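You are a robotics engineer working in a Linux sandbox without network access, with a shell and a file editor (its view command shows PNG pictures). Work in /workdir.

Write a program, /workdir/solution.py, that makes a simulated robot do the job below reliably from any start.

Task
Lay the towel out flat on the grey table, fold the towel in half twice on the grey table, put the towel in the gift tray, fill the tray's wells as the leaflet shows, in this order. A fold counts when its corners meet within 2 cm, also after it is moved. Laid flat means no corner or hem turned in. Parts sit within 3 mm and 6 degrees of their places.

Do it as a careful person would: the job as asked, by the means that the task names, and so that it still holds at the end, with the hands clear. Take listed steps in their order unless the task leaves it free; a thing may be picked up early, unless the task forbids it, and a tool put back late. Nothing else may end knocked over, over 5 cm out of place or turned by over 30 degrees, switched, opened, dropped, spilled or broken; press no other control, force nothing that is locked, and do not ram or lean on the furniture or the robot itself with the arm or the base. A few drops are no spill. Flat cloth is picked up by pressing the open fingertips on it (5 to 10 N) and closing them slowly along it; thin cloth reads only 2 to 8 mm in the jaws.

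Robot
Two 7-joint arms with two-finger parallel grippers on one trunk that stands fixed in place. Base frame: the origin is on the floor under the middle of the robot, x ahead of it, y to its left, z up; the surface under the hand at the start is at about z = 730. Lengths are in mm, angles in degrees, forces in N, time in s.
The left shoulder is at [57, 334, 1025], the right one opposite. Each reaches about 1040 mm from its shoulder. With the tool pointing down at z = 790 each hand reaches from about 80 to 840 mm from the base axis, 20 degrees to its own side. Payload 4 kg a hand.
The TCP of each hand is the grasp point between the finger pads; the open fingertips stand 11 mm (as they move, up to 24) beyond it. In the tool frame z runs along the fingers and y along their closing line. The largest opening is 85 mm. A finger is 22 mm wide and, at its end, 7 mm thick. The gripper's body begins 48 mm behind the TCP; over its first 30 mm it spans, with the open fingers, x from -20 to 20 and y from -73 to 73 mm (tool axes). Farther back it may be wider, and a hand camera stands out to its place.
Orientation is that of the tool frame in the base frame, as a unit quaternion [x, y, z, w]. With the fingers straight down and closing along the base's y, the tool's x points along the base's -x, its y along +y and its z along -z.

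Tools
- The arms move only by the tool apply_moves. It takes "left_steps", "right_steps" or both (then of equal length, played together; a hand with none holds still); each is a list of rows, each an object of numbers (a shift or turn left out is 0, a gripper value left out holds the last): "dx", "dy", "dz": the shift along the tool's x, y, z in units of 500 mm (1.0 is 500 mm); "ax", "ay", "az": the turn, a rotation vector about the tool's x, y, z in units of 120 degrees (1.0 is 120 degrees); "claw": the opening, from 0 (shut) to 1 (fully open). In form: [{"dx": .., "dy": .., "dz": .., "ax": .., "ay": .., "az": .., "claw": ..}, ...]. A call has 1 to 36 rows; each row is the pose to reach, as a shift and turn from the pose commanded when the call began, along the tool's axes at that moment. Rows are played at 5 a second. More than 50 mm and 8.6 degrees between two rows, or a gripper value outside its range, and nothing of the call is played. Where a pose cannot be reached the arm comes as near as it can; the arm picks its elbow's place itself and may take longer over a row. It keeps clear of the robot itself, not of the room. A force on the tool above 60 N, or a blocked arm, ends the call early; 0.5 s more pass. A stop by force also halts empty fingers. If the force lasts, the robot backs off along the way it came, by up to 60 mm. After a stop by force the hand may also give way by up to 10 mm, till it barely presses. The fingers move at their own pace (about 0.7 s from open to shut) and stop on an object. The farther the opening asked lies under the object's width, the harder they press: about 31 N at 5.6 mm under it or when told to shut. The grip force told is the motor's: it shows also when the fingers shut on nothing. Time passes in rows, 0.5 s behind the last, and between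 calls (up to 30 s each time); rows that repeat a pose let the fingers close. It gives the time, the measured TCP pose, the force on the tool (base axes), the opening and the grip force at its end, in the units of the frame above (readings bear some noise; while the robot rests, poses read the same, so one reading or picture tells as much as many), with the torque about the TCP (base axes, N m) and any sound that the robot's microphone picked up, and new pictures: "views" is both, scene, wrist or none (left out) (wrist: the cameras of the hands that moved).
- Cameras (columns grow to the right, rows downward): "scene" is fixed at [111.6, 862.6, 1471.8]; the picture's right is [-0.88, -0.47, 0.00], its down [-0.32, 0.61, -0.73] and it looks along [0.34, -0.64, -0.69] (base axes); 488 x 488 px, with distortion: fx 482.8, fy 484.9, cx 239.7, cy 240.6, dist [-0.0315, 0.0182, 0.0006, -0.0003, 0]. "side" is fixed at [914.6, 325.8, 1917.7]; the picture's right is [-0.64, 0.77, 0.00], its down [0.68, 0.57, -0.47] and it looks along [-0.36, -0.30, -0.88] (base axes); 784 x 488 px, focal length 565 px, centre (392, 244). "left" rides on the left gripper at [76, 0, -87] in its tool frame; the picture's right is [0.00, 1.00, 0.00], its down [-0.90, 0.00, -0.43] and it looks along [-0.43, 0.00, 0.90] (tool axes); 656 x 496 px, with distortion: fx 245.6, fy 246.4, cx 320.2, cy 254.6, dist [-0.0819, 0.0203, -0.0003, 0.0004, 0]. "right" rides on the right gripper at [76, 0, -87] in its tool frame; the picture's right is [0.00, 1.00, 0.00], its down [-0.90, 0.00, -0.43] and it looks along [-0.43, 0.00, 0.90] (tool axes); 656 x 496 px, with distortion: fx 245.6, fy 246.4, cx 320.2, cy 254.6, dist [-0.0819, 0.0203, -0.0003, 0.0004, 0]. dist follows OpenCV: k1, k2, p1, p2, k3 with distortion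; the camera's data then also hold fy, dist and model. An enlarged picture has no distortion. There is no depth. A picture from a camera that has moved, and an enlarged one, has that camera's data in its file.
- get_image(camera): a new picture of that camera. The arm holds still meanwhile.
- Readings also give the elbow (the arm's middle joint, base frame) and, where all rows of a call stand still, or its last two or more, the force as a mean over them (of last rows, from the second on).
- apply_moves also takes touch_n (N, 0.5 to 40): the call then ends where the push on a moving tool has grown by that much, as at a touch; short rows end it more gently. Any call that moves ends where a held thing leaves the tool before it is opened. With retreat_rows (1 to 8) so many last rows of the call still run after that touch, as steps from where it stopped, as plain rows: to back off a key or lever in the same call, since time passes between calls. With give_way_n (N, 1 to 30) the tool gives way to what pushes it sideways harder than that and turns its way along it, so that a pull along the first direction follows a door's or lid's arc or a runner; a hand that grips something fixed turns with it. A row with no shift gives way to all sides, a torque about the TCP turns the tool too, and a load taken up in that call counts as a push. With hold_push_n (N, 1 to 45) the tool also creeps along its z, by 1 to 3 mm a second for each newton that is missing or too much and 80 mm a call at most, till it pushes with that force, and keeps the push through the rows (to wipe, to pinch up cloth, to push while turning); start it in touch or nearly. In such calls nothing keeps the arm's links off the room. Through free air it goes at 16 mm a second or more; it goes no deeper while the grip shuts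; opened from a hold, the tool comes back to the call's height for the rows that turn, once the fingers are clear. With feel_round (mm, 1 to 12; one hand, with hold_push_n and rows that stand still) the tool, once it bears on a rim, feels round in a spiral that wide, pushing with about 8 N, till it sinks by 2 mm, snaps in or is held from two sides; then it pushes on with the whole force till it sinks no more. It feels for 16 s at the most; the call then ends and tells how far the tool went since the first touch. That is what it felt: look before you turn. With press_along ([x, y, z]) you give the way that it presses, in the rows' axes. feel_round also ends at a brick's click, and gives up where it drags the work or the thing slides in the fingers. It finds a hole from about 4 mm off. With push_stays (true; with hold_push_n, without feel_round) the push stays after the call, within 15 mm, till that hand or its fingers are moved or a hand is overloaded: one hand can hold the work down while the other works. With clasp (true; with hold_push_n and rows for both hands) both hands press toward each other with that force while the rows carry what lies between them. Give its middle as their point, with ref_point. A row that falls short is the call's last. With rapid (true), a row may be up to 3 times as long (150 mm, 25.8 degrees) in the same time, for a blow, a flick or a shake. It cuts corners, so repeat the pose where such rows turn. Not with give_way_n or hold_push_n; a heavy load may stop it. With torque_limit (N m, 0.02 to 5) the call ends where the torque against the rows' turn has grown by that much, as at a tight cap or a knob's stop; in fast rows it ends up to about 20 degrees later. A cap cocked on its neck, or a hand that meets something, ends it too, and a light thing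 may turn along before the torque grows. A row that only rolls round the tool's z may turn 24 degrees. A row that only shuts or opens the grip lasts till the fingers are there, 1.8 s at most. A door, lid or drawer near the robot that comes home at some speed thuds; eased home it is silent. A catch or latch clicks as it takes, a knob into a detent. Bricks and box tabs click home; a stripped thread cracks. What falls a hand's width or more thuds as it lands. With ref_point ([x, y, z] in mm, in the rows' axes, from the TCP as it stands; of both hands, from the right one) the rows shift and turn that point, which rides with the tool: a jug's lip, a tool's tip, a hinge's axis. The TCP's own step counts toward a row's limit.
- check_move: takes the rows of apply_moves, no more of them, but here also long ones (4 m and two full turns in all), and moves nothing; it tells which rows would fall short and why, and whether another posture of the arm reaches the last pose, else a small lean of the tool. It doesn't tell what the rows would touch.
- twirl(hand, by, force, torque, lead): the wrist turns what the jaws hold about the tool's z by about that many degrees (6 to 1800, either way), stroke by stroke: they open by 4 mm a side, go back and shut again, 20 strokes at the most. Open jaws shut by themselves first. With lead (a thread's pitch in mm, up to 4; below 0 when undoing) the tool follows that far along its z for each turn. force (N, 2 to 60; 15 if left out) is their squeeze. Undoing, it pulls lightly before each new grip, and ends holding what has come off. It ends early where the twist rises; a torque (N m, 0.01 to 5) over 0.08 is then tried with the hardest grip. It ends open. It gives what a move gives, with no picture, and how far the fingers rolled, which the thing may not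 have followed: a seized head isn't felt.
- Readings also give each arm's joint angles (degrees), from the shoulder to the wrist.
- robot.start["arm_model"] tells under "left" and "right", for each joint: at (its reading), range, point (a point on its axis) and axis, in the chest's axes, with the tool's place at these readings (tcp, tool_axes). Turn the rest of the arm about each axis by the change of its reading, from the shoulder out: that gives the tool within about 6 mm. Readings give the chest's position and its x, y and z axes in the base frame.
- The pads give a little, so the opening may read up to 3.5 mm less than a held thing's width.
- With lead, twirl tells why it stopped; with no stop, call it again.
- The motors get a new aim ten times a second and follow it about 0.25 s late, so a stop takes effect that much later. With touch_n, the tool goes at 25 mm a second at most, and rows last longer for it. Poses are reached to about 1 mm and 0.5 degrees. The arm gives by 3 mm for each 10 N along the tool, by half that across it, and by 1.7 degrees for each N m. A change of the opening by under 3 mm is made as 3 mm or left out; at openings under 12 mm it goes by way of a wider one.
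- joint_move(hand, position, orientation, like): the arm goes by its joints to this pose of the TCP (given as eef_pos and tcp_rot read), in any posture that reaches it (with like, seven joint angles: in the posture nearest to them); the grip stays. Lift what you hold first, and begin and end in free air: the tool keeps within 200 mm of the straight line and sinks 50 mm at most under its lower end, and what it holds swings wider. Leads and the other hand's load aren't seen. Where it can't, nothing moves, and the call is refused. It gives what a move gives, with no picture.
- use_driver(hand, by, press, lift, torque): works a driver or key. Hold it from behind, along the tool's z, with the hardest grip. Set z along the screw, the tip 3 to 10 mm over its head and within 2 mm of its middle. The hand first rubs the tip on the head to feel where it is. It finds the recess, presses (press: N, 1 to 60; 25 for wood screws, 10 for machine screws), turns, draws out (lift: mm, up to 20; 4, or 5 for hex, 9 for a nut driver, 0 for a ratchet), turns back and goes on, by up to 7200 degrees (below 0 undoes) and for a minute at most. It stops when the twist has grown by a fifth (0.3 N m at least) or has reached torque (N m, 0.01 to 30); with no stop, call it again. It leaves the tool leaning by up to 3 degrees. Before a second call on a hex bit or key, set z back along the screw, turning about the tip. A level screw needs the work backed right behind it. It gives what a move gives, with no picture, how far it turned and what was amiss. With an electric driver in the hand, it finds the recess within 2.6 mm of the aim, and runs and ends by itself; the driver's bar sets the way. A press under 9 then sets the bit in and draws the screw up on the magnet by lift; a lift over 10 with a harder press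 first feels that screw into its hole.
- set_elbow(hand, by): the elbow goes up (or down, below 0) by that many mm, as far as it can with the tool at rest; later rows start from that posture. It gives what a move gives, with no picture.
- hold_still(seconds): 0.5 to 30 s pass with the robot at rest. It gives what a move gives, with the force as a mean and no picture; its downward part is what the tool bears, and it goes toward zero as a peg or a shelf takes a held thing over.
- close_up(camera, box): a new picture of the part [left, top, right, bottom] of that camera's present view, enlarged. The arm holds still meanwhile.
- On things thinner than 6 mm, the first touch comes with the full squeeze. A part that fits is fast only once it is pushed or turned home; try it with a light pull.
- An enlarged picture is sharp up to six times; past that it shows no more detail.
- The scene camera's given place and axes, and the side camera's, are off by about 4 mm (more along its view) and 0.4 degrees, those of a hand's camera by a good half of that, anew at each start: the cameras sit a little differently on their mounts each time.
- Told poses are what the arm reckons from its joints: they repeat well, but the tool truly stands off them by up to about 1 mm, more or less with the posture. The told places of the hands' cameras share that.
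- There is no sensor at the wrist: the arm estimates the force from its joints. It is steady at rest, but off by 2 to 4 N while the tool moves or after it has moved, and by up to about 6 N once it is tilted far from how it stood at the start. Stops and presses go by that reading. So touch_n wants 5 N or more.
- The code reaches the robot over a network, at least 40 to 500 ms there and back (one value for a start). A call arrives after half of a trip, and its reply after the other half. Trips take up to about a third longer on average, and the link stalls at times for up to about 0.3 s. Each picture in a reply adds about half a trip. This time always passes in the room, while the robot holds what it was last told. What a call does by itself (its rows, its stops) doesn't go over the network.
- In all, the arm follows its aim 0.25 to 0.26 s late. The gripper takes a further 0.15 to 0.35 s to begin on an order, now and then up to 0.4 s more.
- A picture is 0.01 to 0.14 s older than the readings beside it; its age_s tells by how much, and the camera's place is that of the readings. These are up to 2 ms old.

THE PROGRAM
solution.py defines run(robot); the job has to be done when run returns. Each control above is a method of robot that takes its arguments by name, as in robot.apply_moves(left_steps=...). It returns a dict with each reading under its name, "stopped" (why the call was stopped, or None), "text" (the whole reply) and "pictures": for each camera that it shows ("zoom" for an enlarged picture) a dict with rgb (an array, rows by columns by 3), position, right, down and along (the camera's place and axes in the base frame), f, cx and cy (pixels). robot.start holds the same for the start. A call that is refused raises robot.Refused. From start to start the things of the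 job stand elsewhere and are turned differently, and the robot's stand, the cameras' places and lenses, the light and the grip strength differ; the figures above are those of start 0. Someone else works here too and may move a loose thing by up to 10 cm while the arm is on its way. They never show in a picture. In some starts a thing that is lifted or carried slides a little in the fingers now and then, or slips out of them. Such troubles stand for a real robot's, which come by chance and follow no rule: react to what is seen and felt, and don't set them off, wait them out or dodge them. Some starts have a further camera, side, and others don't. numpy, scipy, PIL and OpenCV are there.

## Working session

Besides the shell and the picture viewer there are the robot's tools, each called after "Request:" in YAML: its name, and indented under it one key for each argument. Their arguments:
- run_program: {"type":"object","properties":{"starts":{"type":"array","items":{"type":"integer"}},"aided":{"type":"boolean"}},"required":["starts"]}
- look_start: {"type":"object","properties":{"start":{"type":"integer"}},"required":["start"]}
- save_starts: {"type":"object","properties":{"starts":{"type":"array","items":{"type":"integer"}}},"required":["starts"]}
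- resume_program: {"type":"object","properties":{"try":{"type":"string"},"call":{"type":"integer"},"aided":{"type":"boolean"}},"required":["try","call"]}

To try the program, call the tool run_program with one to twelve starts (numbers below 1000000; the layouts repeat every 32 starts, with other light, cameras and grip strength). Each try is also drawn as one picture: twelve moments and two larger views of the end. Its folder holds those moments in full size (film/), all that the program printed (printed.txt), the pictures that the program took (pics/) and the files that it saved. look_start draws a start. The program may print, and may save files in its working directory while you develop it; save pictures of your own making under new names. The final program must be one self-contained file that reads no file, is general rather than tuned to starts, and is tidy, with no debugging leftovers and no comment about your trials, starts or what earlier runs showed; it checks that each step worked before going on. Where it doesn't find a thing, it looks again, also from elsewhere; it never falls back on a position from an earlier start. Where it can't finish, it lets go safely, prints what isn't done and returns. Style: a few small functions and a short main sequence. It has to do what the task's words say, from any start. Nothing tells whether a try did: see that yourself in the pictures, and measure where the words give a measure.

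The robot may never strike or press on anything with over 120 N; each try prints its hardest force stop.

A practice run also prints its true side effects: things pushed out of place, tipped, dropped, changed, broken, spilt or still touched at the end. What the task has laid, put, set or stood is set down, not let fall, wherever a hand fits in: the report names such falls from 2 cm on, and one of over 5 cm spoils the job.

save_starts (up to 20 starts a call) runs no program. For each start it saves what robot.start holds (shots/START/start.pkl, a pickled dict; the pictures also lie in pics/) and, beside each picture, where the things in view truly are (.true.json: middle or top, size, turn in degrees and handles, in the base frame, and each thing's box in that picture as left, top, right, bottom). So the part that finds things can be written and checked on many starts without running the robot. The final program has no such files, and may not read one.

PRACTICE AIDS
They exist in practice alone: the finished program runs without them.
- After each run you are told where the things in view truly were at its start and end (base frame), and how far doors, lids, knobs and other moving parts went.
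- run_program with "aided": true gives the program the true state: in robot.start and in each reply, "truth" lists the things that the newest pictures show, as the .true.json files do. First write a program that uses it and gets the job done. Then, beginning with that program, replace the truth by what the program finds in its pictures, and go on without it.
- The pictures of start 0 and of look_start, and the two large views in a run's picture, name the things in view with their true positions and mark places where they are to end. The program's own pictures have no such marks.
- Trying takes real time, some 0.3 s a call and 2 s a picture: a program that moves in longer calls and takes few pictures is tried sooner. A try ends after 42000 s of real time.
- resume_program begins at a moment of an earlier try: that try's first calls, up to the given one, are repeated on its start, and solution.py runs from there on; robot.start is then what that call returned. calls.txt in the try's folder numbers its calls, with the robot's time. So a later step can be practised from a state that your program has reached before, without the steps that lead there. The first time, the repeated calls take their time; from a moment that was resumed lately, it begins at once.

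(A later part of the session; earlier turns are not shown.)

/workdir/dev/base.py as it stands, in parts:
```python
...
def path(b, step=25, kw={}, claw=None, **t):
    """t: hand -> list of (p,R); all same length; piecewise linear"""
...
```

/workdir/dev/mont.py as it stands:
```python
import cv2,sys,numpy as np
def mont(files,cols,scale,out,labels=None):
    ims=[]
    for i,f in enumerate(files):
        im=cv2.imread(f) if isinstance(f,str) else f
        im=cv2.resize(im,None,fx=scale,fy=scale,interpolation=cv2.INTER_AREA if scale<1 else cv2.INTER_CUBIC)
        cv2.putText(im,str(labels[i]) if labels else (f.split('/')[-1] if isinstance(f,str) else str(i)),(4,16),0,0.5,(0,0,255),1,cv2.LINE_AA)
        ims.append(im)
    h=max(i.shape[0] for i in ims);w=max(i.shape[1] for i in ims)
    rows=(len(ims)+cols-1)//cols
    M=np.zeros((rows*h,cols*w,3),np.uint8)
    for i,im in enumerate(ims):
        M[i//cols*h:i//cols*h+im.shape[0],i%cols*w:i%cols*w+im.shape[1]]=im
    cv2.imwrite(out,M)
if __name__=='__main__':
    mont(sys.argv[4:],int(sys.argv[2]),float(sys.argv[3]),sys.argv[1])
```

Request:
run_program:
  starts: [200,201,202,203,204,205,206,207,208,209,210,211]

```text
start 200: the program ran to its end; ended at 2858 s after 1088 calls; force stops 0; side effects: none; picture: runs/143_start200/film.png
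truly, at the start (base frame, mm): towel middle [512.0, -74.0, 753.0], its own corners [[466.0, 21.0, 731.0], [477.0, -107.0, 731.0], [470.0, -168.0, 731.0], [554.0, -23.0, 731.0]], 20% lying open; gift tray top [425.0, -399.0, 735.0], turned -90.0 degrees; cedar block middle [286.0, 85.0, 752.0], turned -86.0 degrees; cedar block middle [644.0, 177.0, 752.0], turned 35.0 degrees; soap bar middle [619.0, 256.0, 752.0], turned 178.0 degrees; teal mending spool middle [498.0, 390.0, 753.0], turned -44.0 degrees; yellow mending spool middle [390.0, 300.0, 753.0], turned -80.0 degrees; cream mending spool middle [566.0, 161.0, 753.0], turned 22.0 degrees; gift tray leaflet middle [739.0, -194.0, 863.0], turned -82.0 degrees; gift tray middle [425.0, -425.0, 745.0], turned -90.0 degrees
truly, at the end (base frame, mm): towel middle [414.0, -400.0, 741.0], its own corners [[337.0, -301.0, 742.0], [351.0, -309.0, 750.0], [342.0, -302.0, 736.0], [331.0, -316.0, 739.0]], 24% lying open; grey table top [565.0, -95.0, 730.0], turned -90.0 degrees; gift tray top [421.0, -396.0, 735.0], turned -98.0 degrees; cedar block middle [410.0, -535.0, 762.0], turned -98.0 degrees; cedar block middle [451.0, -542.0, 762.0], turned -7.0 degrees; soap bar middle [502.0, -549.0, 762.0], turned -98.0 degrees; teal mending spool middle [371.0, -531.0, 763.0], turned -129.0 degrees; yellow mending spool middle [334.0, -534.0, 773.0], turned -152.0 degrees; cream mending spool middle [677.0, 93.0, 753.0], turned 19.0 degrees; gift tray middle [417.0, -421.0, 745.0], turned -98.0 degrees; stretcher middle [480.0, -682.0, 747.0], turned 0.0 degrees; loom beam middle [474.0, -740.0, 743.0], turned -90.0 degrees; hand wheel middle [300.0, -710.0, 761.0], turned 90.0 degrees; cross rail middle [480.0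, -798.0, 736.0], turned 0.0 degrees; keeper strip middle [480.0, -850.0, 735.0], turned -90.0 degrees; thumb nut middle [300.0, -780.0, 736.0], turned -90.0 degrees
Beginning anew at 428 s: the corners did not meet in the second fold.
Beginning anew at 1084 s: the first fold came out uneven.
Beginning anew at 1344 s: the hands did not hold the towel through the first fold.
Done: the folded towel is in the gift tray and the six wells are filled.

start 201: the program ran to its end; ended at 946 s after 413 calls; force stops 0; side effects: none; picture: runs/143_start201/film.png
truly, at the start (base frame, mm): towel middle [440.0, -19.0, 756.0], its own corners [[423.0, 93.0, 740.0], [387.0, -10.0, 731.0], [370.0, -110.0, 735.0], [486.0, 64.0, 731.0]], 20% lying open; grey table top [515.0, -95.0, 730.0], turned -90.0 degrees; gift tray top [375.0, -399.0, 735.0], turned -90.0 degrees; cedar block middle [297.0, 160.0, 752.0], turned 97.0 degrees; cedar block middle [598.0, 228.0, 752.0], turned 114.0 degrees; soap bar middle [374.0, 186.0, 752.0], turned 32.0 degrees; teal mending spool middle [365.0, 252.0, 753.0], turned 62.0 degrees; yellow mending spool middle [266.0, 329.0, 753.0], turned 153.0 degrees; cream mending spool middle [408.0, 354.0, 753.0], turned -137.0 degrees; gift tray leaflet middle [677.0, -360.0, 863.0], turned -100.0 degrees; gift tray middle [375.0, -425.0, 745.0], turned -90.0 degrees
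truly, at the end (base frame, mm): towel middle [350.0, -382.0, 739.0], its own corners [[266.0, -297.0, 742.0], [269.0, -289.0, 743.0], [267.0, -292.0, 739.0], [271.0, -292.0, 736.0]], 26% lying open; grey table top [515.0, -95.0, 730.0], turned -90.0 degrees; gift tray top [375.0, -395.0, 735.0], turned -91.0 degrees; cedar block middle [422.0, -536.0, 762.0], turned 90.0 degrees; cedar block middle [382.0, -535.0, 762.0], turned 90.0 degrees; soap bar middle [474.0, -537.0, 762.0], turned 90.0 degrees; teal mending spool middle [258.0, -534.0, 763.0], turned 37.0 degrees; yellow mending spool middle [300.0, -534.0, 763.0], turned 115.0 degrees; cream mending spool middle [340.0, -535.0, 763.0], turned 179.0 degrees; gift tray middle [374.0, -421.0, 745.0], turned -91.0 degrees; stretcher middle [430.0, -682.0, 747.0], turned 0.0 degrees; loom beam middle [424.0, -740.0, 743.0], turned -90.0 degrees; gift tray leaflet middle [677.0, -360.0, 863.0], turned -100.0 degrees; hand wheel middle [250.0, -710.0, 761.0], turned 90.0 degrees; cross rail middle [430.0, -798.0, 736.0], turned 0.0 degrees; keeper strip middle [430.0, -850.0, 735.0], turned -90.0 degrees
Done: the folded towel is in the gift tray and the six wells are filled.

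start 202: the program ran to its end; ended at 1097 s after 399 calls; force stops 0; side effects: none; picture: runs/143_start202/film.png
truly, at the start (base frame, mm): towel middle [529.0, -1.0, 752.0], its own corners [[543.0, 108.0, 731.0], [473.0, 2.0, 731.0], [445.0, -109.0, 752.0], [581.0, 41.0, 731.0]], 19% lying open; grey table top [615.0, -45.0, 730.0], turned -90.0 degrees; gift tray top [475.0, -349.0, 735.0], turned -90.0 degrees; cedar block middle [582.0, 382.0, 752.0], turned 70.0 degrees; cedar block middle [477.0, 401.0, 752.0], turned -97.0 degrees; soap bar middle [672.0, 275.0, 752.0], turned -9.0 degrees; teal mending spool middle [544.0, 319.0, 753.0], turned 126.0 degrees; yellow mending spool middle [595.0, 210.0, 753.0], turned 148.0 degrees; cream mending spool middle [443.0, 236.0, 753.0], turned -51.0 degrees; gift tray leaflet middle [753.0, -226.0, 863.0], turned -95.0 degrees; gift tray middle [475.0, -375.0, 745.0], turned -90.0 degrees
truly, at the end (base frame, mm): towel middle [464.0, -355.0, 740.0], its own corners [[367.0, -281.0, 738.0], [370.0, -285.0, 736.0], [370.0, -282.0, 748.0], [369.0, -277.0, 742.0]], 26% lying open; grey table top [615.0, -45.0, 730.0], turned -90.0 degrees; gift tray top [476.0, -349.0, 735.0], turned -91.0 degrees; cedar block middle [582.0, 382.0, 752.0], turned 70.0 degrees; cedar block middle [477.0, 401.0, 752.0], turned -97.0 degrees; soap bar middle [721.0, 299.0, 752.0], turned -7.0 degrees; teal mending spool middle [359.0, -486.0, 763.0], turned 96.0 degrees; yellow mending spool middle [723.0, 206.0, 753.0], turned 149.0 degrees; cream mending spool middle [407.0, 357.0, 753.0], turned -33.0 degrees; gift tray middle [476.0, -375.0, 745.0], turned -91.0 degrees; hand wheel middle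 [350.0, -660.0, 761.0], turned 90.0 degrees; stretcher middle [530.0, -632.0, 747.0], turned 0.0 degrees; loom beam middle [524.0, -690.0, 743.0], turned -90.0 degrees; thumb nut middle [350.0, -730.0, 736.0], turned -90.0 degrees; gift tray leaflet middle [753.0, -226.0, 863.0], turned -95.0 degrees; cross rail middle [530.0, -748.0, 736.0], turned 0.0 degrees
Not done: filling the wells (well 2 (yellow) and those after it are still empty).

start 203: the program ran to its end; ended at 1284 s after 594 calls; force stops 0; side effects: none; picture: runs/143_start203/film.png
truly, at the start (base frame, mm): towel middle [471.0, 316.0, 756.0], its own corners [[419.0, 425.0, 735.0], [435.0, 302.0, 731.0], [428.0, 191.0, 733.0], [506.0, 394.0, 736.0]], 20% lying open; grey table top [565.0, 305.0, 730.0], turned -90.0 degrees; gift tray top [425.0, 1.0, 735.0], turned -90.0 degrees; cedar block middle [458.0, 727.0, 752.0], turned -41.0 degrees; cedar block middle [310.0, 525.0, 752.0], turned -30.0 degrees; soap bar middle [491.0, 544.0, 752.0], turned -54.0 degrees; teal mending spool middle [300.0, 594.0, 753.0], turned 26.0 degrees; yellow mending spool middle [681.0, 698.0, 753.0], turned -70.0 degrees; cream mending spool middle [394.0, 652.0, 753.0], turned 168.0 degrees; gift tray middle [425.0, -25.0, 745.0], turned -90.0 degrees; gift tray leaflet middle [707.0, 217.0, 863.0], turned -86.0 degrees; stretcher middle [480.0, -282.0, 747.0], turned 0.0 degrees; hand wheel middle [300.0, -310.0, 761.0], turned 90.0 degrees
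truly, at the end (base frame, mm): towel middle [379.0, -16.0, 740.0], its own corners [[296.0, 73.0, 740.0], [301.0, 73.0, 744.0], [292.0, 72.0, 738.0], [288.0, 64.0, 738.0]], 25% lying open; grey table top [565.0, 305.0, 730.0], turned -90.0 degrees; gift tray top [401.0, -28.0, 735.0], turned -88.0 degrees; cedar block middle [458.0, 727.0, 752.0], turned -41.0 degrees; cedar block middle [389.0, 213.0, 752.0], turned -90.0 degrees; soap bar middle [540.0, 708.0, 752.0], turned -42.0 degrees; teal mending spool middle [291.0, -171.0, 763.0], turned -38.0 degrees; yellow mending spool middle [332.0, -169.0, 763.0], turned -116.0 degrees; cream mending spool middle [374.0, -168.0, 763.0], turned 146.0 degrees; gift tray middle [402.0, -54.0, 745.0], turned -88.0 degrees; gift tray leaflet middle [641.0, -107.0, 772.0], turned -27.0 degrees
Beginning anew at 437 s: the folds came apart on the way to the tray.
Not done: filling the wells (the gift tray was not found).

start 204: the program ran to its end; ended at 829 s after 390 calls; force stops 0; side effects: none; picture: runs/143_start204/film.png
truly, at the start (base frame, mm): towel middle [399.0, -152.0, 751.0], its own corners [[354.0, -34.0, 731.0], [392.0, -148.0, 733.0], [337.0, -254.0, 736.0], [493.0, -92.0, 731.0]], 23% lying open; grey table top [515.0, -145.0, 730.0], turned -90.0 degrees; gift tray top [375.0, -449.0, 735.0], turned -90.0 degrees; cedar block middle [535.0, 219.0, 752.0], turned -171.0 degrees; cedar block middle [334.0, 241.0, 752.0], turned 19.0 degrees; soap bar middle [699.0, 83.0, 752.0], turned 82.0 degrees; teal mending spool middle [238.0, 108.0, 753.0], turned 129.0 degrees; yellow mending spool middle [597.0, 104.0, 753.0], turned 122.0 degrees; cream mending spool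 middle [407.0, 266.0, 753.0], turned -132.0 degrees; gift tray leaflet middle [684.0, -277.0, 863.0], turned -99.0 degrees; gift tray middle [375.0, -475.0, 745.0], turned -90.0 degrees
truly, at the end (base frame, mm): towel middle [358.0, -460.0, 740.0], its own corners [[266.0, -386.0, 745.0], [262.0, -386.0, 741.0], [259.0, -390.0, 737.0], [260.0, -389.0, 736.0]], 25% lying open; grey table top [515.0, -145.0, 730.0], turned -90.0 degrees; gift tray top [371.0, -449.0, 735.0], turned -90.0 degrees; cedar block middle [420.0, -589.0, 762.0], turned 179.0 degrees; cedar block middle [380.0, -590.0, 762.0], turned 0.0 degrees; soap bar middle [472.0, -590.0, 762.0], turned 90.0 degrees; teal mending spool middle [256.0, -588.0, 763.0], turned 140.0 degrees; yellow mending spool middle [298.0, -589.0, 763.0], turned 104.0 degrees; cream mending spool middle [338.0, -590.0, 763.0], turned -160.0 degrees; gift tray middle [371.0, -475.0, 745.0], turned -90.0 degrees; stretcher middle [430.0, -732.0, 747.0], turned 0.0 degrees; loom beam middle [424.0, -790.0, 743.0], turned -90.0 degrees; hand wheel middle [250.0, -760.0, 761.0], turned 90.0 degrees; cross rail middle [430.0, -848.0, 736.0], turned 0.0 degrees; keeper strip middle [430.0, -900.0, 735.0], turned -90.0 degrees; thumb nut middle [250.0, -830.0, 736.0], turned -90.0 degrees
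Done: the folded towel is in the gift tray and the six wells are filled.

start 205: the program ran to its end; ended at 1341 s after 578 calls; force stops 0; side effects: none; picture: runs/143_start205/film.png
truly, at the start (base frame, mm): towel middle [483.0, 255.0, 751.0], its own corners [[458.0, 400.0, 737.0], [442.0, 258.0, 731.0], [387.0, 205.0, 746.0], [590.0, 279.0, 731.0]], 21% lying open; grey table top [615.0, 255.0, 730.0], turned -90.0 degrees; gift tray top [475.0, -49.0, 735.0], turned -90.0 degrees; cedar block middle [486.0, 574.0, 752.0], turned 124.0 degrees; cedar block middle [622.0, 587.0, 752.0], turned -91.0 degrees; soap bar middle [407.0, 624.0, 752.0], turned -73.0 degrees; teal mending spool middle [609.0, 651.0, 753.0], turned -40.0 degrees; yellow mending spool middle [314.0, 564.0, 753.0], turned 159.0 degrees; cream mending spool middle [543.0, 491.0, 753.0], turned 48.0 degrees; gift tray middle [475.0, -75.0, 745.0], turned -90.0 degrees
truly, at the end (base frame, mm): towel middle [458.0, -59.0, 740.0], its own corners [[350.0, 4.0, 746.0], [355.0, 8.0, 749.0], [365.0, 13.0, 738.0], [365.0, 11.0, 736.0]], 26% lying open; grey table top [615.0, 255.0, 730.0], turned -90.0 degrees; gift tray top [475.0, -49.0, 735.0], turned -91.0 degrees; cedar block middle [522.0, -190.0, 762.0], turned 89.0 degrees; cedar block middle [482.0, -189.0, 762.0], turned -179.0 degrees; soap bar middle [574.0, -190.0, 762.0], turned -90.0 degrees; teal mending spool middle [359.0, -187.0, 763.0], turned -97.0 degrees; yellow mending spool middle [400.0, -187.0, 763.0], turned 92.0 degrees; cream mending spool middle [441.0, -188.0, 763.0], turned 15.0 degrees; gift tray middle [475.0, -75.0, 745.0], turned -91.0 degrees; stretcher middle [530.0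, -332.0, 747.0], turned 0.0 degrees; loom beam middle [524.0, -390.0, 743.0], turned -90.0 degrees; hand wheel middle [350.0, -360.0, 761.0], turned 90.0 degrees; cross rail middle [530.0, -448.0, 736.0], turned 0.0 degrees; gift tray leaflet middle [796.0, 69.0, 863.0], turned -93.0 degrees; keeper strip middle [530.0, -500.0, 735.0], turned -90.0 degrees
Done: the folded towel is in the gift tray and the six wells are filled.

start 206: the program ran to its end; ended at 1190 s after 542 calls; force stops 0; side effects: none; picture: runs/143_start206/film.png
truly, at the start (base frame, mm): towel middle [522.0, 40.0, 750.0], its own corners [[515.0, 161.0, 731.0], [514.0, -2.0, 731.0], [435.0, -61.0, 734.0], [563.0, 76.0, 731.0]], 19% lying open; grey table top [615.0, -45.0, 730.0], turned -90.0 degrees; gift tray top [475.0, -349.0, 735.0], turned -90.0 degrees; cedar block middle [706.0, 160.0, 752.0], turned 22.0 degrees; cedar block middle [349.0, 199.0, 752.0], turned -108.0 degrees; soap bar middle [429.0, 313.0, 752.0], turned -23.0 degrees; teal mending spool middle [632.0, 250.0, 753.0], turned 109.0 degrees; yellow mending spool middle [516.0, 292.0, 753.0], turned 95.0 degrees; cream mending spool middle [338.0, 391.0, 753.0], turned -68.0 degrees; gift tray leaflet middle [768.0, -198.0, 863.0], turned -100.0 degrees; gift tray middle [475.0, -375.0, 745.0], turned -90.0 degrees
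truly, at the end (base frame, mm): towel middle [469.0, -343.0, 740.0], its own corners [[393.0, -249.0, 747.0], [384.0, -257.0, 750.0], [386.0, -254.0, 737.0], [386.0, -259.0, 738.0]], 25% lying open; grey table top [615.0, -45.0, 730.0], turned -90.0 degrees; gift tray top [479.0, -352.0, 735.0], turned -91.0 degrees; cedar block middle [484.0, -493.0, 762.0], turned -1.0 degrees; cedar block middle [525.0, -493.0, 762.0], turned -90.0 degrees; soap bar middle [577.0, -494.0, 762.0], turned -90.0 degrees; teal mending spool middle [362.0, -489.0, 763.0], turned 80.0 degrees; yellow mending spool middle [403.0, -490.0, 763.0], turned 65.0 degrees; cream mending spool middle [444.0, -491.0, 763.0], turned -144.0 degrees; gift tray middle [478.0, -378.0, 745.0], turned -91.0 degrees; stretcher middle [530.0, -632.0, 747.0], turned 0.0 degrees; loom beam middle [524.0, -690.0, 743.0], turned -90.0 degrees; cross rail middle [530.0, -748.0, 736.0], turned 0.0 degrees; hand wheel middle [350.0, -660.0, 761.0], turned 90.0 degrees; gift tray leaflet middle [768.0, -198.0, 863.0], turned -100.0 degrees; keeper strip middle [530.0, -800.0, 735.0], turned -90.0 degrees
Beginning anew at 384 s: the hands did not hold the towel through the first fold.
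Done: the folded towel is in the gift tray and the six wells are filled.

start 207: the program ran to its end; ended at 1442 s after 570 calls; force stops 0; side effects: none; picture: runs/143_start207/film.png
truly, at the start (base frame, mm): towel middle [509.0, -169.0, 753.0], its own corners [[426.0, -63.0, 731.0], [470.0, -189.0, 731.0], [468.0, -260.0, 739.0], [511.0, -106.0, 732.0]], 20% lying open; grey table top [565.0, -145.0, 730.0], turned -90.0 degrees; gift tray top [425.0, -449.0, 735.0], turned -90.0 degrees; cedar block middle [596.0, 209.0, 752.0], turned 168.0 degrees; cedar block middle [357.0, 260.0, 752.0], turned -132.0 degrees; soap bar middle [635.0, 139.0, 752.0], turned 155.0 degrees; teal mending spool middle [498.0, 160.0, 753.0], turned -165.0 degrees; yellow mending spool middle [446.0, 299.0, 753.0], turned -41.0 degrees; cream mending spool middle [556.0, 112.0, 753.0], turned 116.0 degrees; gift tray leaflet middle [683.0, -301.0, 863.0], turned -90.0 degrees; gift tray middle [425.0, -475.0, 745.0], turned -90.0 degrees
truly, at the end (base frame, mm): towel middle [403.0, -455.0, 740.0], its own corners [[315.0, -376.0, 737.0], [318.0, -373.0, 736.0], [316.0, -371.0, 745.0], [321.0, -364.0, 742.0]], 25% lying open; grey table top [565.0, -145.0, 730.0], turned -90.0 degrees; gift tray top [418.0, -448.0, 735.0], turned -92.0 degrees; cedar block middle [462.0, -590.0, 762.0], turned 88.0 degrees; cedar block middle [423.0, -589.0, 762.0], turned 179.0 degrees; soap bar middle [514.0, -591.0, 762.0], turned 89.0 degrees; teal mending spool middle [299.0, -585.0, 763.0], turned -150.0 degrees; yellow mending spool middle [341.0, -587.0, 763.0], turned -70.0 degrees; cream mending spool middle [382.0, -587.0, 763.0], turned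 109.0 degrees; gift tray middle [417.0, -474.0, 745.0], turned -92.0 degrees; stretcher middle [480.0, -732.0, 747.0], turned 0.0 degrees; loom beam middle [474.0, -790.0, 743.0], turned -90.0 degrees; hand wheel middle [300.0, -760.0, 761.0], turned 90.0 degrees; cross rail middle [480.0, -848.0, 736.0], turned 0.0 degrees; gift tray leaflet middle [688.0, -302.0, 863.0], turned -90.0 degrees; keeper strip middle [480.0, -900.0, 735.0], turned -90.0 degrees
Done: the folded towel is in the gift tray and the six wells are filled.

start 208: the program ran to its end; ended at 820 s after 381 calls; force stops 0; side effects: none; picture: runs/143_start208/film.png
truly, at the start (base frame, mm): towel middle [545.0, 59.0, 757.0], its own corners [[509.0, 163.0, 738.0], [496.0, 37.0, 731.0], [498.0, -39.0, 776.0], [592.0, 143.0, 731.0]], 19% lying open; grey table top [615.0, -45.0, 730.0], turned -90.0 degrees; gift tray top [475.0, -349.0, 735.0], turned -90.0 degrees; cedar block middle [468.0, 249.0, 752.0], turned 12.0 degrees; cedar block middle [328.0, 255.0, 752.0], turned -162.0 degrees; soap bar middle [386.0, 358.0, 752.0], turned -95.0 degrees; teal mending spool middle [403.0, 244.0, 753.0], turned 106.0 degrees; yellow mending spool middle [589.0, 261.0, 753.0], turned -16.0 degrees; cream mending spool middle [710.0, 337.0, 753.0], turned -107.0 degrees; gift tray leaflet middle [781.0, -303.0, 863.0], turned -100.0 degrees; gift tray middle [475.0, -375.0, 745.0], turned -90.0 degrees
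truly, at the end (base frame, mm): towel middle [461.0, -367.0, 740.0], its own corners [[359.0, -303.0, 738.0], [363.0, -305.0, 736.0], [362.0, -299.0, 745.0], [362.0, -293.0, 743.0]], 25% lying open; grey table top [615.0, -45.0, 730.0], turned -90.0 degrees; gift tray top [472.0, -348.0, 735.0], turned -91.0 degrees; cedar block middle [479.0, -489.0, 762.0], turned 0.0 degrees; cedar block middle [520.0, -489.0, 762.0], turned 180.0 degrees; soap bar middle [572.0, -490.0, 762.0], turned -90.0 degrees; teal mending spool middle [356.0, -486.0, 763.0], turned 87.0 degrees; yellow mending spool middle [397.0, -488.0, 763.0], turned -40.0 degrees; cream mending spool middle [438.0, -488.0, 763.0], turned -141.0 degrees; gift tray middle [472.0, -374.0, 745.0], turned -91.0 degrees; stretcher middle [530.0, -632.0, 747.0], turned 0.0 degrees; loom beam middle [524.0, -690.0, 743.0], turned -90.0 degrees; gift tray leaflet middle [781.0, -303.0, 863.0], turned -100.0 degrees; hand wheel middle [350.0, -660.0, 761.0], turned 90.0 degrees; cross rail middle [530.0, -748.0, 736.0], turned 0.0 degrees; keeper strip middle [530.0, -800.0, 735.0], turned -90.0 degrees
Done: the folded towel is in the gift tray and the six wells are filled.

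start 209: the program ran to its end; ended at 3032 s after 1325 calls; force stops 1, the hardest at 67 N; side effects: none; picture: runs/143_start209/film.png
truly, at the start (base frame, mm): towel middle [421.0, -228.0, 754.0], its own corners [[349.0, -118.0, 741.0], [432.0, -259.0, 731.0], [356.0, -314.0, 736.0], [504.0, -179.0, 731.0]], 22% lying open; grey table top [565.0, -295.0, 730.0], turned -90.0 degrees; gift tray top [425.0, -599.0, 735.0], turned -90.0 degrees; cedar block middle [420.0, 82.0, 752.0], turned -85.0 degrees; cedar block middle [448.0, -58.0, 752.0], turned -79.0 degrees; soap bar middle [592.0, 45.0, 752.0], turned 70.0 degrees; teal mending spool middle [289.0, 107.0, 753.0], turned -164.0 degrees; yellow mending spool middle [480.0, 19.0, 753.0], turned 154.0 degrees; cream mending spool middle [301.0, -147.0, 753.0], turned -139.0 degrees; gift tray middle [425.0, -625.0, 745.0], turned -90.0 degrees; gift tray leaflet middle [733.0, -495.0, 863.0], turned -91.0 degrees
truly, at the end (base frame, mm): towel middle [397.0, -179.0, 743.0], its own corners [[430.0, -169.0, 731.0], [360.0, -157.0, 731.0], [374.0, -318.0, 746.0], [415.0, -331.0, 755.0]], 28% lying open; grey table top [565.0, -295.0, 730.0], turned -90.0 degrees; gift tray top [425.0, -599.0, 735.0], turned -90.0 degrees; cedar block middle [418.0, 112.0, 752.0], turned -81.0 degrees; cedar block middle [583.0, 127.0, 752.0], turned -56.0 degrees; soap bar middle [673.0, 52.0, 752.0], turned 74.0 degrees; teal mending spool middle [279.0, 87.0, 745.0], turned 163.0 degrees; yellow mending spool middle [494.0, 114.0, 753.0], turned 163.0 degrees; cream mending spool middle [364.0, 155.0, 753.0], turned -128.0 degrees
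Beginning anew at 327 s: the hands did not hold the towel through the first fold.
Beginning anew at 421 s: the hands did not hold the towel through the first fold.
Beginning anew at 506 s: the hands did not hold the towel through the first fold.
Beginning anew at 687 s: the hands did not hold the towel through the first fold.
Beginning anew at 1310 s: the hands did not hold the towel through the first fold.
Beginning anew at 1491 s: the hands did not hold the towel through the first fold.
Beginning anew at 2359 s: the first fold came out uneven.
Beginning anew at 2928 s: the first fold came out uneven.
Not done: folding and packing the towel, filling the wells (the towel would not lie flat and fold evenly).

start 210: the program ran to its end; ended at 1051 s after 512 calls; force stops 0; side effects: none; picture: runs/143_start210/film.png
truly, at the start (base frame, mm): towel middle [403.0, -114.0, 753.0], its own corners [[364.0, -22.0, 731.0], [364.0, -145.0, 731.0], [377.0, -246.0, 748.0], [490.0, -91.0, 731.0]], 19% lying open; grey table top [515.0, -145.0, 730.0], turned -90.0 degrees; gift tray top [375.0, -449.0, 735.0], turned -90.0 degrees; cedar block middle [251.0, 187.0, 752.0], turned 45.0 degrees; cedar block middle [484.0, 92.0, 752.0], turned -65.0 degrees; soap bar middle [550.0, 121.0, 752.0], turned 113.0 degrees; teal mending spool middle [343.0, 165.0, 753.0], turned 164.0 degrees; yellow mending spool middle [469.0, 266.0, 753.0], turned -75.0 degrees; cream mending spool middle [239.0, 10.0, 753.0], turned -137.0 degrees; gift tray leaflet middle [706.0, -390.0, 863.0], turned -87.0 degrees; gift tray middle [375.0, -475.0, 745.0], turned -90.0 degrees; stretcher middle [430.0, -732.0, 747.0], turned 0.0 degrees
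truly, at the end (base frame, mm): towel middle [360.0, -445.0, 740.0], its own corners [[270.0, -362.0, 742.0], [271.0, -363.0, 741.0], [272.0, -363.0, 739.0], [273.0, -365.0, 737.0]], 25% lying open; grey table top [515.0, -145.0, 730.0], turned -90.0 degrees; gift tray top [367.0, -452.0, 735.0], turned -90.0 degrees; cedar block middle [375.0, -592.0, 762.0], turned 0.0 degrees; cedar block middle [416.0, -593.0, 762.0], turned -90.0 degrees; soap bar middle [468.0, -593.0, 762.0], turned 90.0 degrees; teal mending spool middle [253.0, -592.0, 763.0], turned 156.0 degrees; yellow mending spool middle [334.0, -592.0, 763.0], turned -109.0 degrees; cream mending spool middle [293.0, -593.0, 763.0], turned -116.0 degrees; gift tray middle [367.0, -478.0, 745.0], turned -90.0 degrees; stretcher middle [430.0, -732.0, 747.0], turned 0.0 degrees; loom beam middle [424.0, -790.0, 743.0], turned -90.0 degrees; hand wheel middle [250.0, -760.0, 761.0], turned 90.0 degrees; gift tray leaflet middle [706.0, -390.0, 863.0], turned -87.0 degrees; cross rail middle [430.0, -848.0, 736.0], turned 0.0 degrees; keeper strip middle [430.0, -900.0, 735.0], turned -90.0 degrees
Done: the folded towel is in the gift tray and the six wells are filled.

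start 211: the program ran to its end; ended at 2028 s after 931 calls; force stops 0; side effects: none; picture: runs/143_start211/film.png
truly, at the start (base frame, mm): towel middle [655.0, 48.0, 754.0], its own corners [[632.0, 175.0, 731.0], [611.0, 33.0, 731.0], [566.0, -81.0, 736.0], [753.0, 91.0, 749.0]], 21% lying open; grey table top [715.0, 55.0, 730.0], turned -90.0 degrees; gift tray top [575.0, -249.0, 735.0], turned -90.0 degrees; cedar block middle [525.0, 372.0, 752.0], turned -154.0 degrees; cedar block middle [676.0, 504.0, 752.0], turned -70.0 degrees; soap bar middle [816.0, 382.0, 752.0], turned -81.0 degrees; teal mending spool middle [703.0, 414.0, 753.0], turned 175.0 degrees; yellow mending spool middle [493.0, 306.0, 753.0], turned -145.0 degrees; cream mending spool middle [536.0, 515.0, 753.0], turned -84.0 degrees; gift tray middle [575.0, -275.0, 745.0], turned -90.0 degrees; gift tray leaflet middle [883.0, -95.0, 863.0], turned -77.0 degrees
truly, at the end (base frame, mm): towel middle [570.0, -262.0, 740.0], its own corners [[477.0, -188.0, 746.0], [473.0, -188.0, 744.0], [472.0, -190.0, 739.0], [475.0, -190.0, 736.0]], 25% lying open; grey table top [715.0, 55.0, 730.0], turned -90.0 degrees; gift tray top [581.0, -251.0, 735.0], turned -89.0 degrees; cedar block middle [593.0, -390.0, 762.0], turned -179.0 degrees; cedar block middle [634.0, -390.0, 762.0], turned -88.0 degrees; soap bar middle [686.0, -389.0, 762.0], turned -89.0 degrees; teal mending spool middle [470.0, -394.0, 763.0], turned 144.0 degrees; yellow mending spool middle [512.0, -392.0, 763.0], turned -168.0 degrees; cream mending spool middle [552.0, -392.0, 763.0], turned -127.0 degrees; gift tray middle [582.0, -277.0, 745.0], turned -89.0 degrees; stretcher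 middle [630.0, -532.0, 747.0], turned 0.0 degrees; loom beam middle [624.0, -590.0, 743.0], turned -90.0 degrees; cross rail middle [630.0, -648.0, 736.0], turned 0.0 degrees; hand wheel middle [450.0, -560.0, 761.0], turned 90.0 degrees; gift tray leaflet middle [883.0, -95.0, 863.0], turned -77.0 degrees; keeper strip middle [630.0, -700.0, 735.0], turned -90.0 degrees
Beginning anew at 751 s: the folds came apart on the way to the tray.
Done: the folded towel is in the gift tray and the six wells are filled.
```

```bash
cd /workdir; cp solution.py dev/clean_143.py; for s in 200 202 203 209 210; do echo $s $(ls runs/143_start$s/pics/*.png | wc -l) $(ls runs/143_start$s/); done; ls -la --time-style=full-iso runs/143_start*/printed.txt | awk '{print $7,$9}'; cat runs/143_start202/pics/$(ls runs/143_start202/pics | grep json | sed -n 30p); ls runs/143_start202/pics | sed -n 55,64p
```

```text
200 200 calls.txt film film.png pics printed.txt solution.py
202 124 calls.txt film film.png pics printed.txt solution.py
203 112 calls.txt film film.png pics printed.txt solution.py
209 151 calls.txt film film.png pics printed.txt solution.py
210 101 calls.txt film film.png pics printed.txt solution.py
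23:20:45.862931886 runs/143_start200/printed.txt
22:03:40.154736781 runs/143_start201/printed.txt
22:08:19.006748543 runs/143_start202/printed.txt
22:26:34.006794728 runs/143_start203/printed.txt
21:58:29.690723686 runs/143_start204/printed.txt
22:30:58.884756065 runs/143_start205/printed.txt
22:14:29.606764174 runs/143_start206/printed.txt
22:26:25.250794359 runs/143_start207/printed.txt
22:00:41.286729237 runs/143_start208/printed.txt
00:24:55.347094251 runs/143_start209/printed.txt
22:08:05.070747955 runs/143_start210/printed.txt
22:54:09.858864569 runs/143_start211/printed.txt
{"position": [522.7, 26.8, 1159.2], "right": [-0.0039, -1.0, 0.0016], "down": [-0.9008, 0.0042, 0.4343], "along": [-0.4343, 0.0003, -0.9008], "f": 372.5, "cx": 331.3, "cy": 406.2, "age_s": 0.066}176_zoom.json
176_zoom.png
178_zoom.json
178_zoom.png
199_zoom.json
199_zoom.png
201_zoom.json
201_zoom.png
209_zoom.json
209_zoom.png
```

View /workdir/runs/143_start203/film.png

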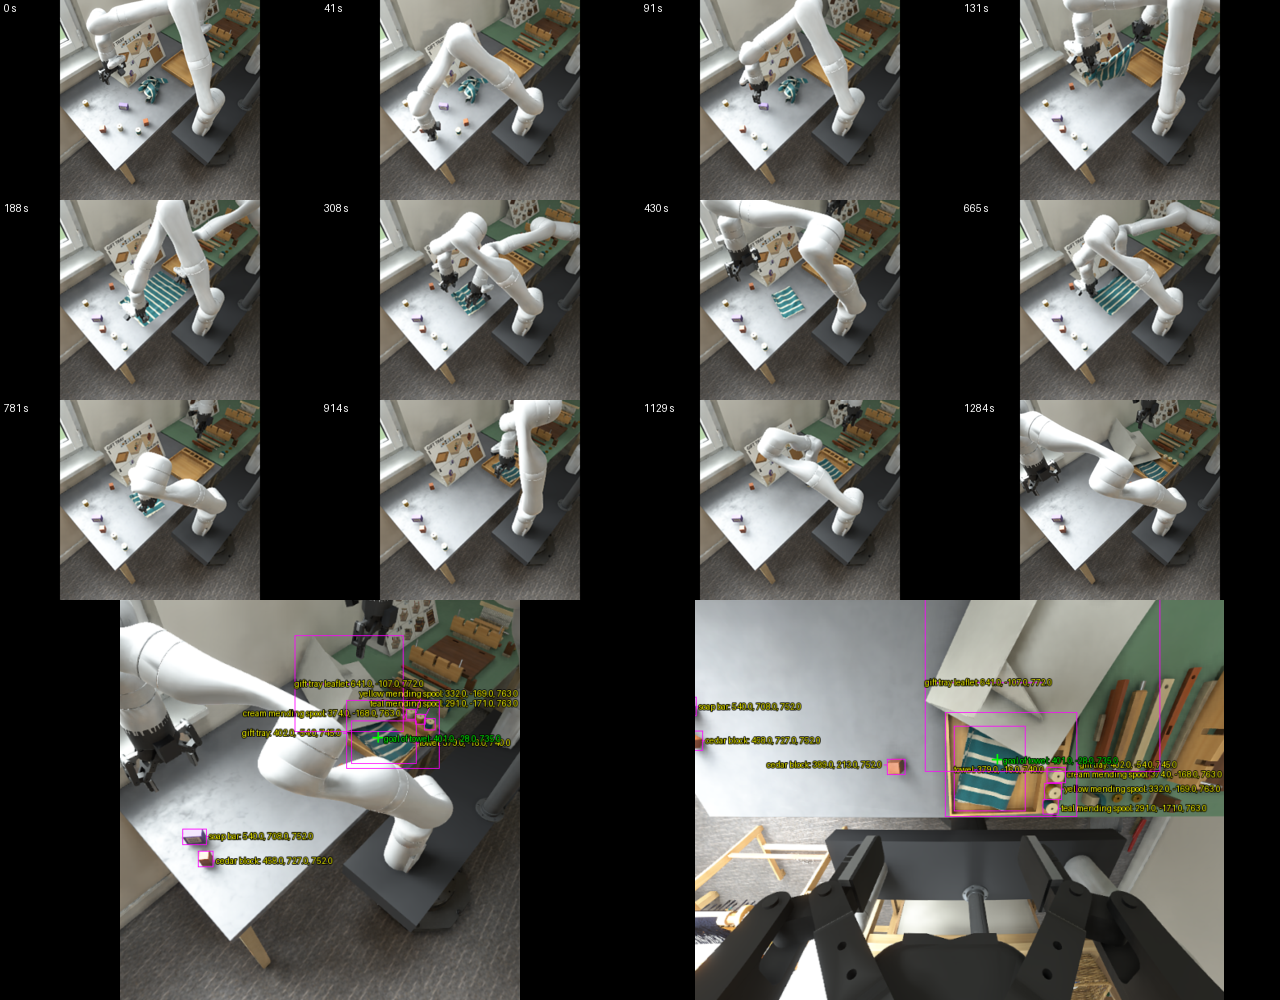

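```bash
cd /workdir; ls runs/143_start203/film; cat > dev/pl.py <<'E'
import sys,glob,json,os
d='/workdir/runs/'+sys.argv[1]; lo,hi=(int(sys.argv[2]),int(sys.argv[3])) if len(sys.argv)>2 else (0,9999)
T={int(l.split()[0]):(l.split()[1],l.split()[3]) for l in open(d+'/calls.txt') if l.strip()}
o=[]
for f in sorted(glob.glob(d+'/pics/*.json'),key=lambda f:int(os.path.basename(f).split('_')[0])):
    if 'true' in f: continue
    n=int(os.path.basename(f).split('_')[0])
    if lo<=n<=hi: c=json.load(open(f)); o.append('%s@%s(%d,%d,%d)'%(os.path.basename(f)[:-5].replace('_zoom',''),T.get(n,('0',))[0].split('.')[0],*c.get('position',(0,0,0))))
print(' '.join(o))
E
python3 dev/pl.py 143_start203 430 600; grep -v 'apply_moves\|close_up\|get_image' runs/143_start203/calls.txt
```

```text
00_0s.png
01_41s.png
02_91s.png
03_131s.png
04_188s.png
05_308s.png
06_430s.png
07_665s.png
08_781s.png
09_914s.png
10_1129s.png
11_1284s.png
431@923(469,-138,1027) 433@927(477,380,1160) 445_right@945(515,-33,1215) 447@951(467,-144,1027) 449@954(470,-4,1059) 451@958(379,191,1021) 459@975(383,187,1021) 466@990(383,202,1021) 473@1003(383,208,1021) 481@1019(383,211,1021) 488@1035(383,214,1021) 490@1038(470,-3,1059) 492@1044(455,613,1130) 494@1048(728,609,1134) 496@1051(325,773,949) 505@1069(309,-66,944) 508@1073(308,-216,940) 510@1076(481,204,964) 520@1105(368,-88,905) 527@1121(743,732,952) 537@1144(351,-65,945) 539@1148(351,-216,946) 541@1151(483,208,960) 551@1173(411,-85,907) 558@1184(425,765,948) 568@1206(482,-25,1128) 570@1210(455,611,1130) 572@1213(728,607,1134) 574@1218(453,308,1130) 576@1222(735,308,1129) 578@1226(454,488,1130) 580@1229(735,488,1130) 582@1263(450,717,950) 592@1281(391,-64,945) 594@1283(392,-215,945) 596@0(482,209,960)
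```

```bash
cd /workdir; tail -32 runs/143_start203/calls.txt | awk '{printf "%s %s %s | ",$1,$2,$4}'; ls runs/143_start203/pics | grep png | sort -n | tail -12 | tr '\n' ' '; P=runs/143_start203/pics; python3 dev/mont.py m.jpg 4 0.55 runs/143_start203/film/09_914s.png runs/143_start203/film/10_1129s.png $(ls $P/*.png | sort -t/ -k4 -n | tail -14)
```

```text
563 1196.2 apply_moves | 564 1196.3 close_up | 565 1202.1 apply_moves | 566 1202.2 close_up | 567 1206.0 apply_moves | 568 1206.1 close_up | 569 1209.6 apply_moves | 570 1210.9 apply_moves | 571 1212.7 apply_moves | 572 1213.5 apply_moves | 573 1215.8 apply_moves | 574 1218.9 apply_moves | 575 1221.3 apply_moves | 576 1222.2 apply_moves | 577 1226.0 apply_moves | 578 1226.1 close_up | 579 1228.3 apply_moves | 580 1229.6 apply_moves | 581 1246.7 apply_moves | 582 1263.7 apply_moves | 583 1267.7 apply_moves | 584 1269.5 apply_moves | 585 1270.7 apply_moves | 586 1272.7 apply_moves | 587 1275.9 apply_moves | 588 1276.0 get_image | 589 1278.0 apply_moves | 590 1278.2 get_image | 591 1281.4 apply_moves | 592 1281.5 get_image | 593 1282.6 apply_moves | 594 1283.5 apply_moves | 592_zoom.png 594_zoom.png 596_zoom.png 606_zoom.png 613_zoom.png 623_zoom.png 625_zoom.png 627_zoom.png 637_zoom.png 648_right.png 650_right.png 652_right.png 
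```

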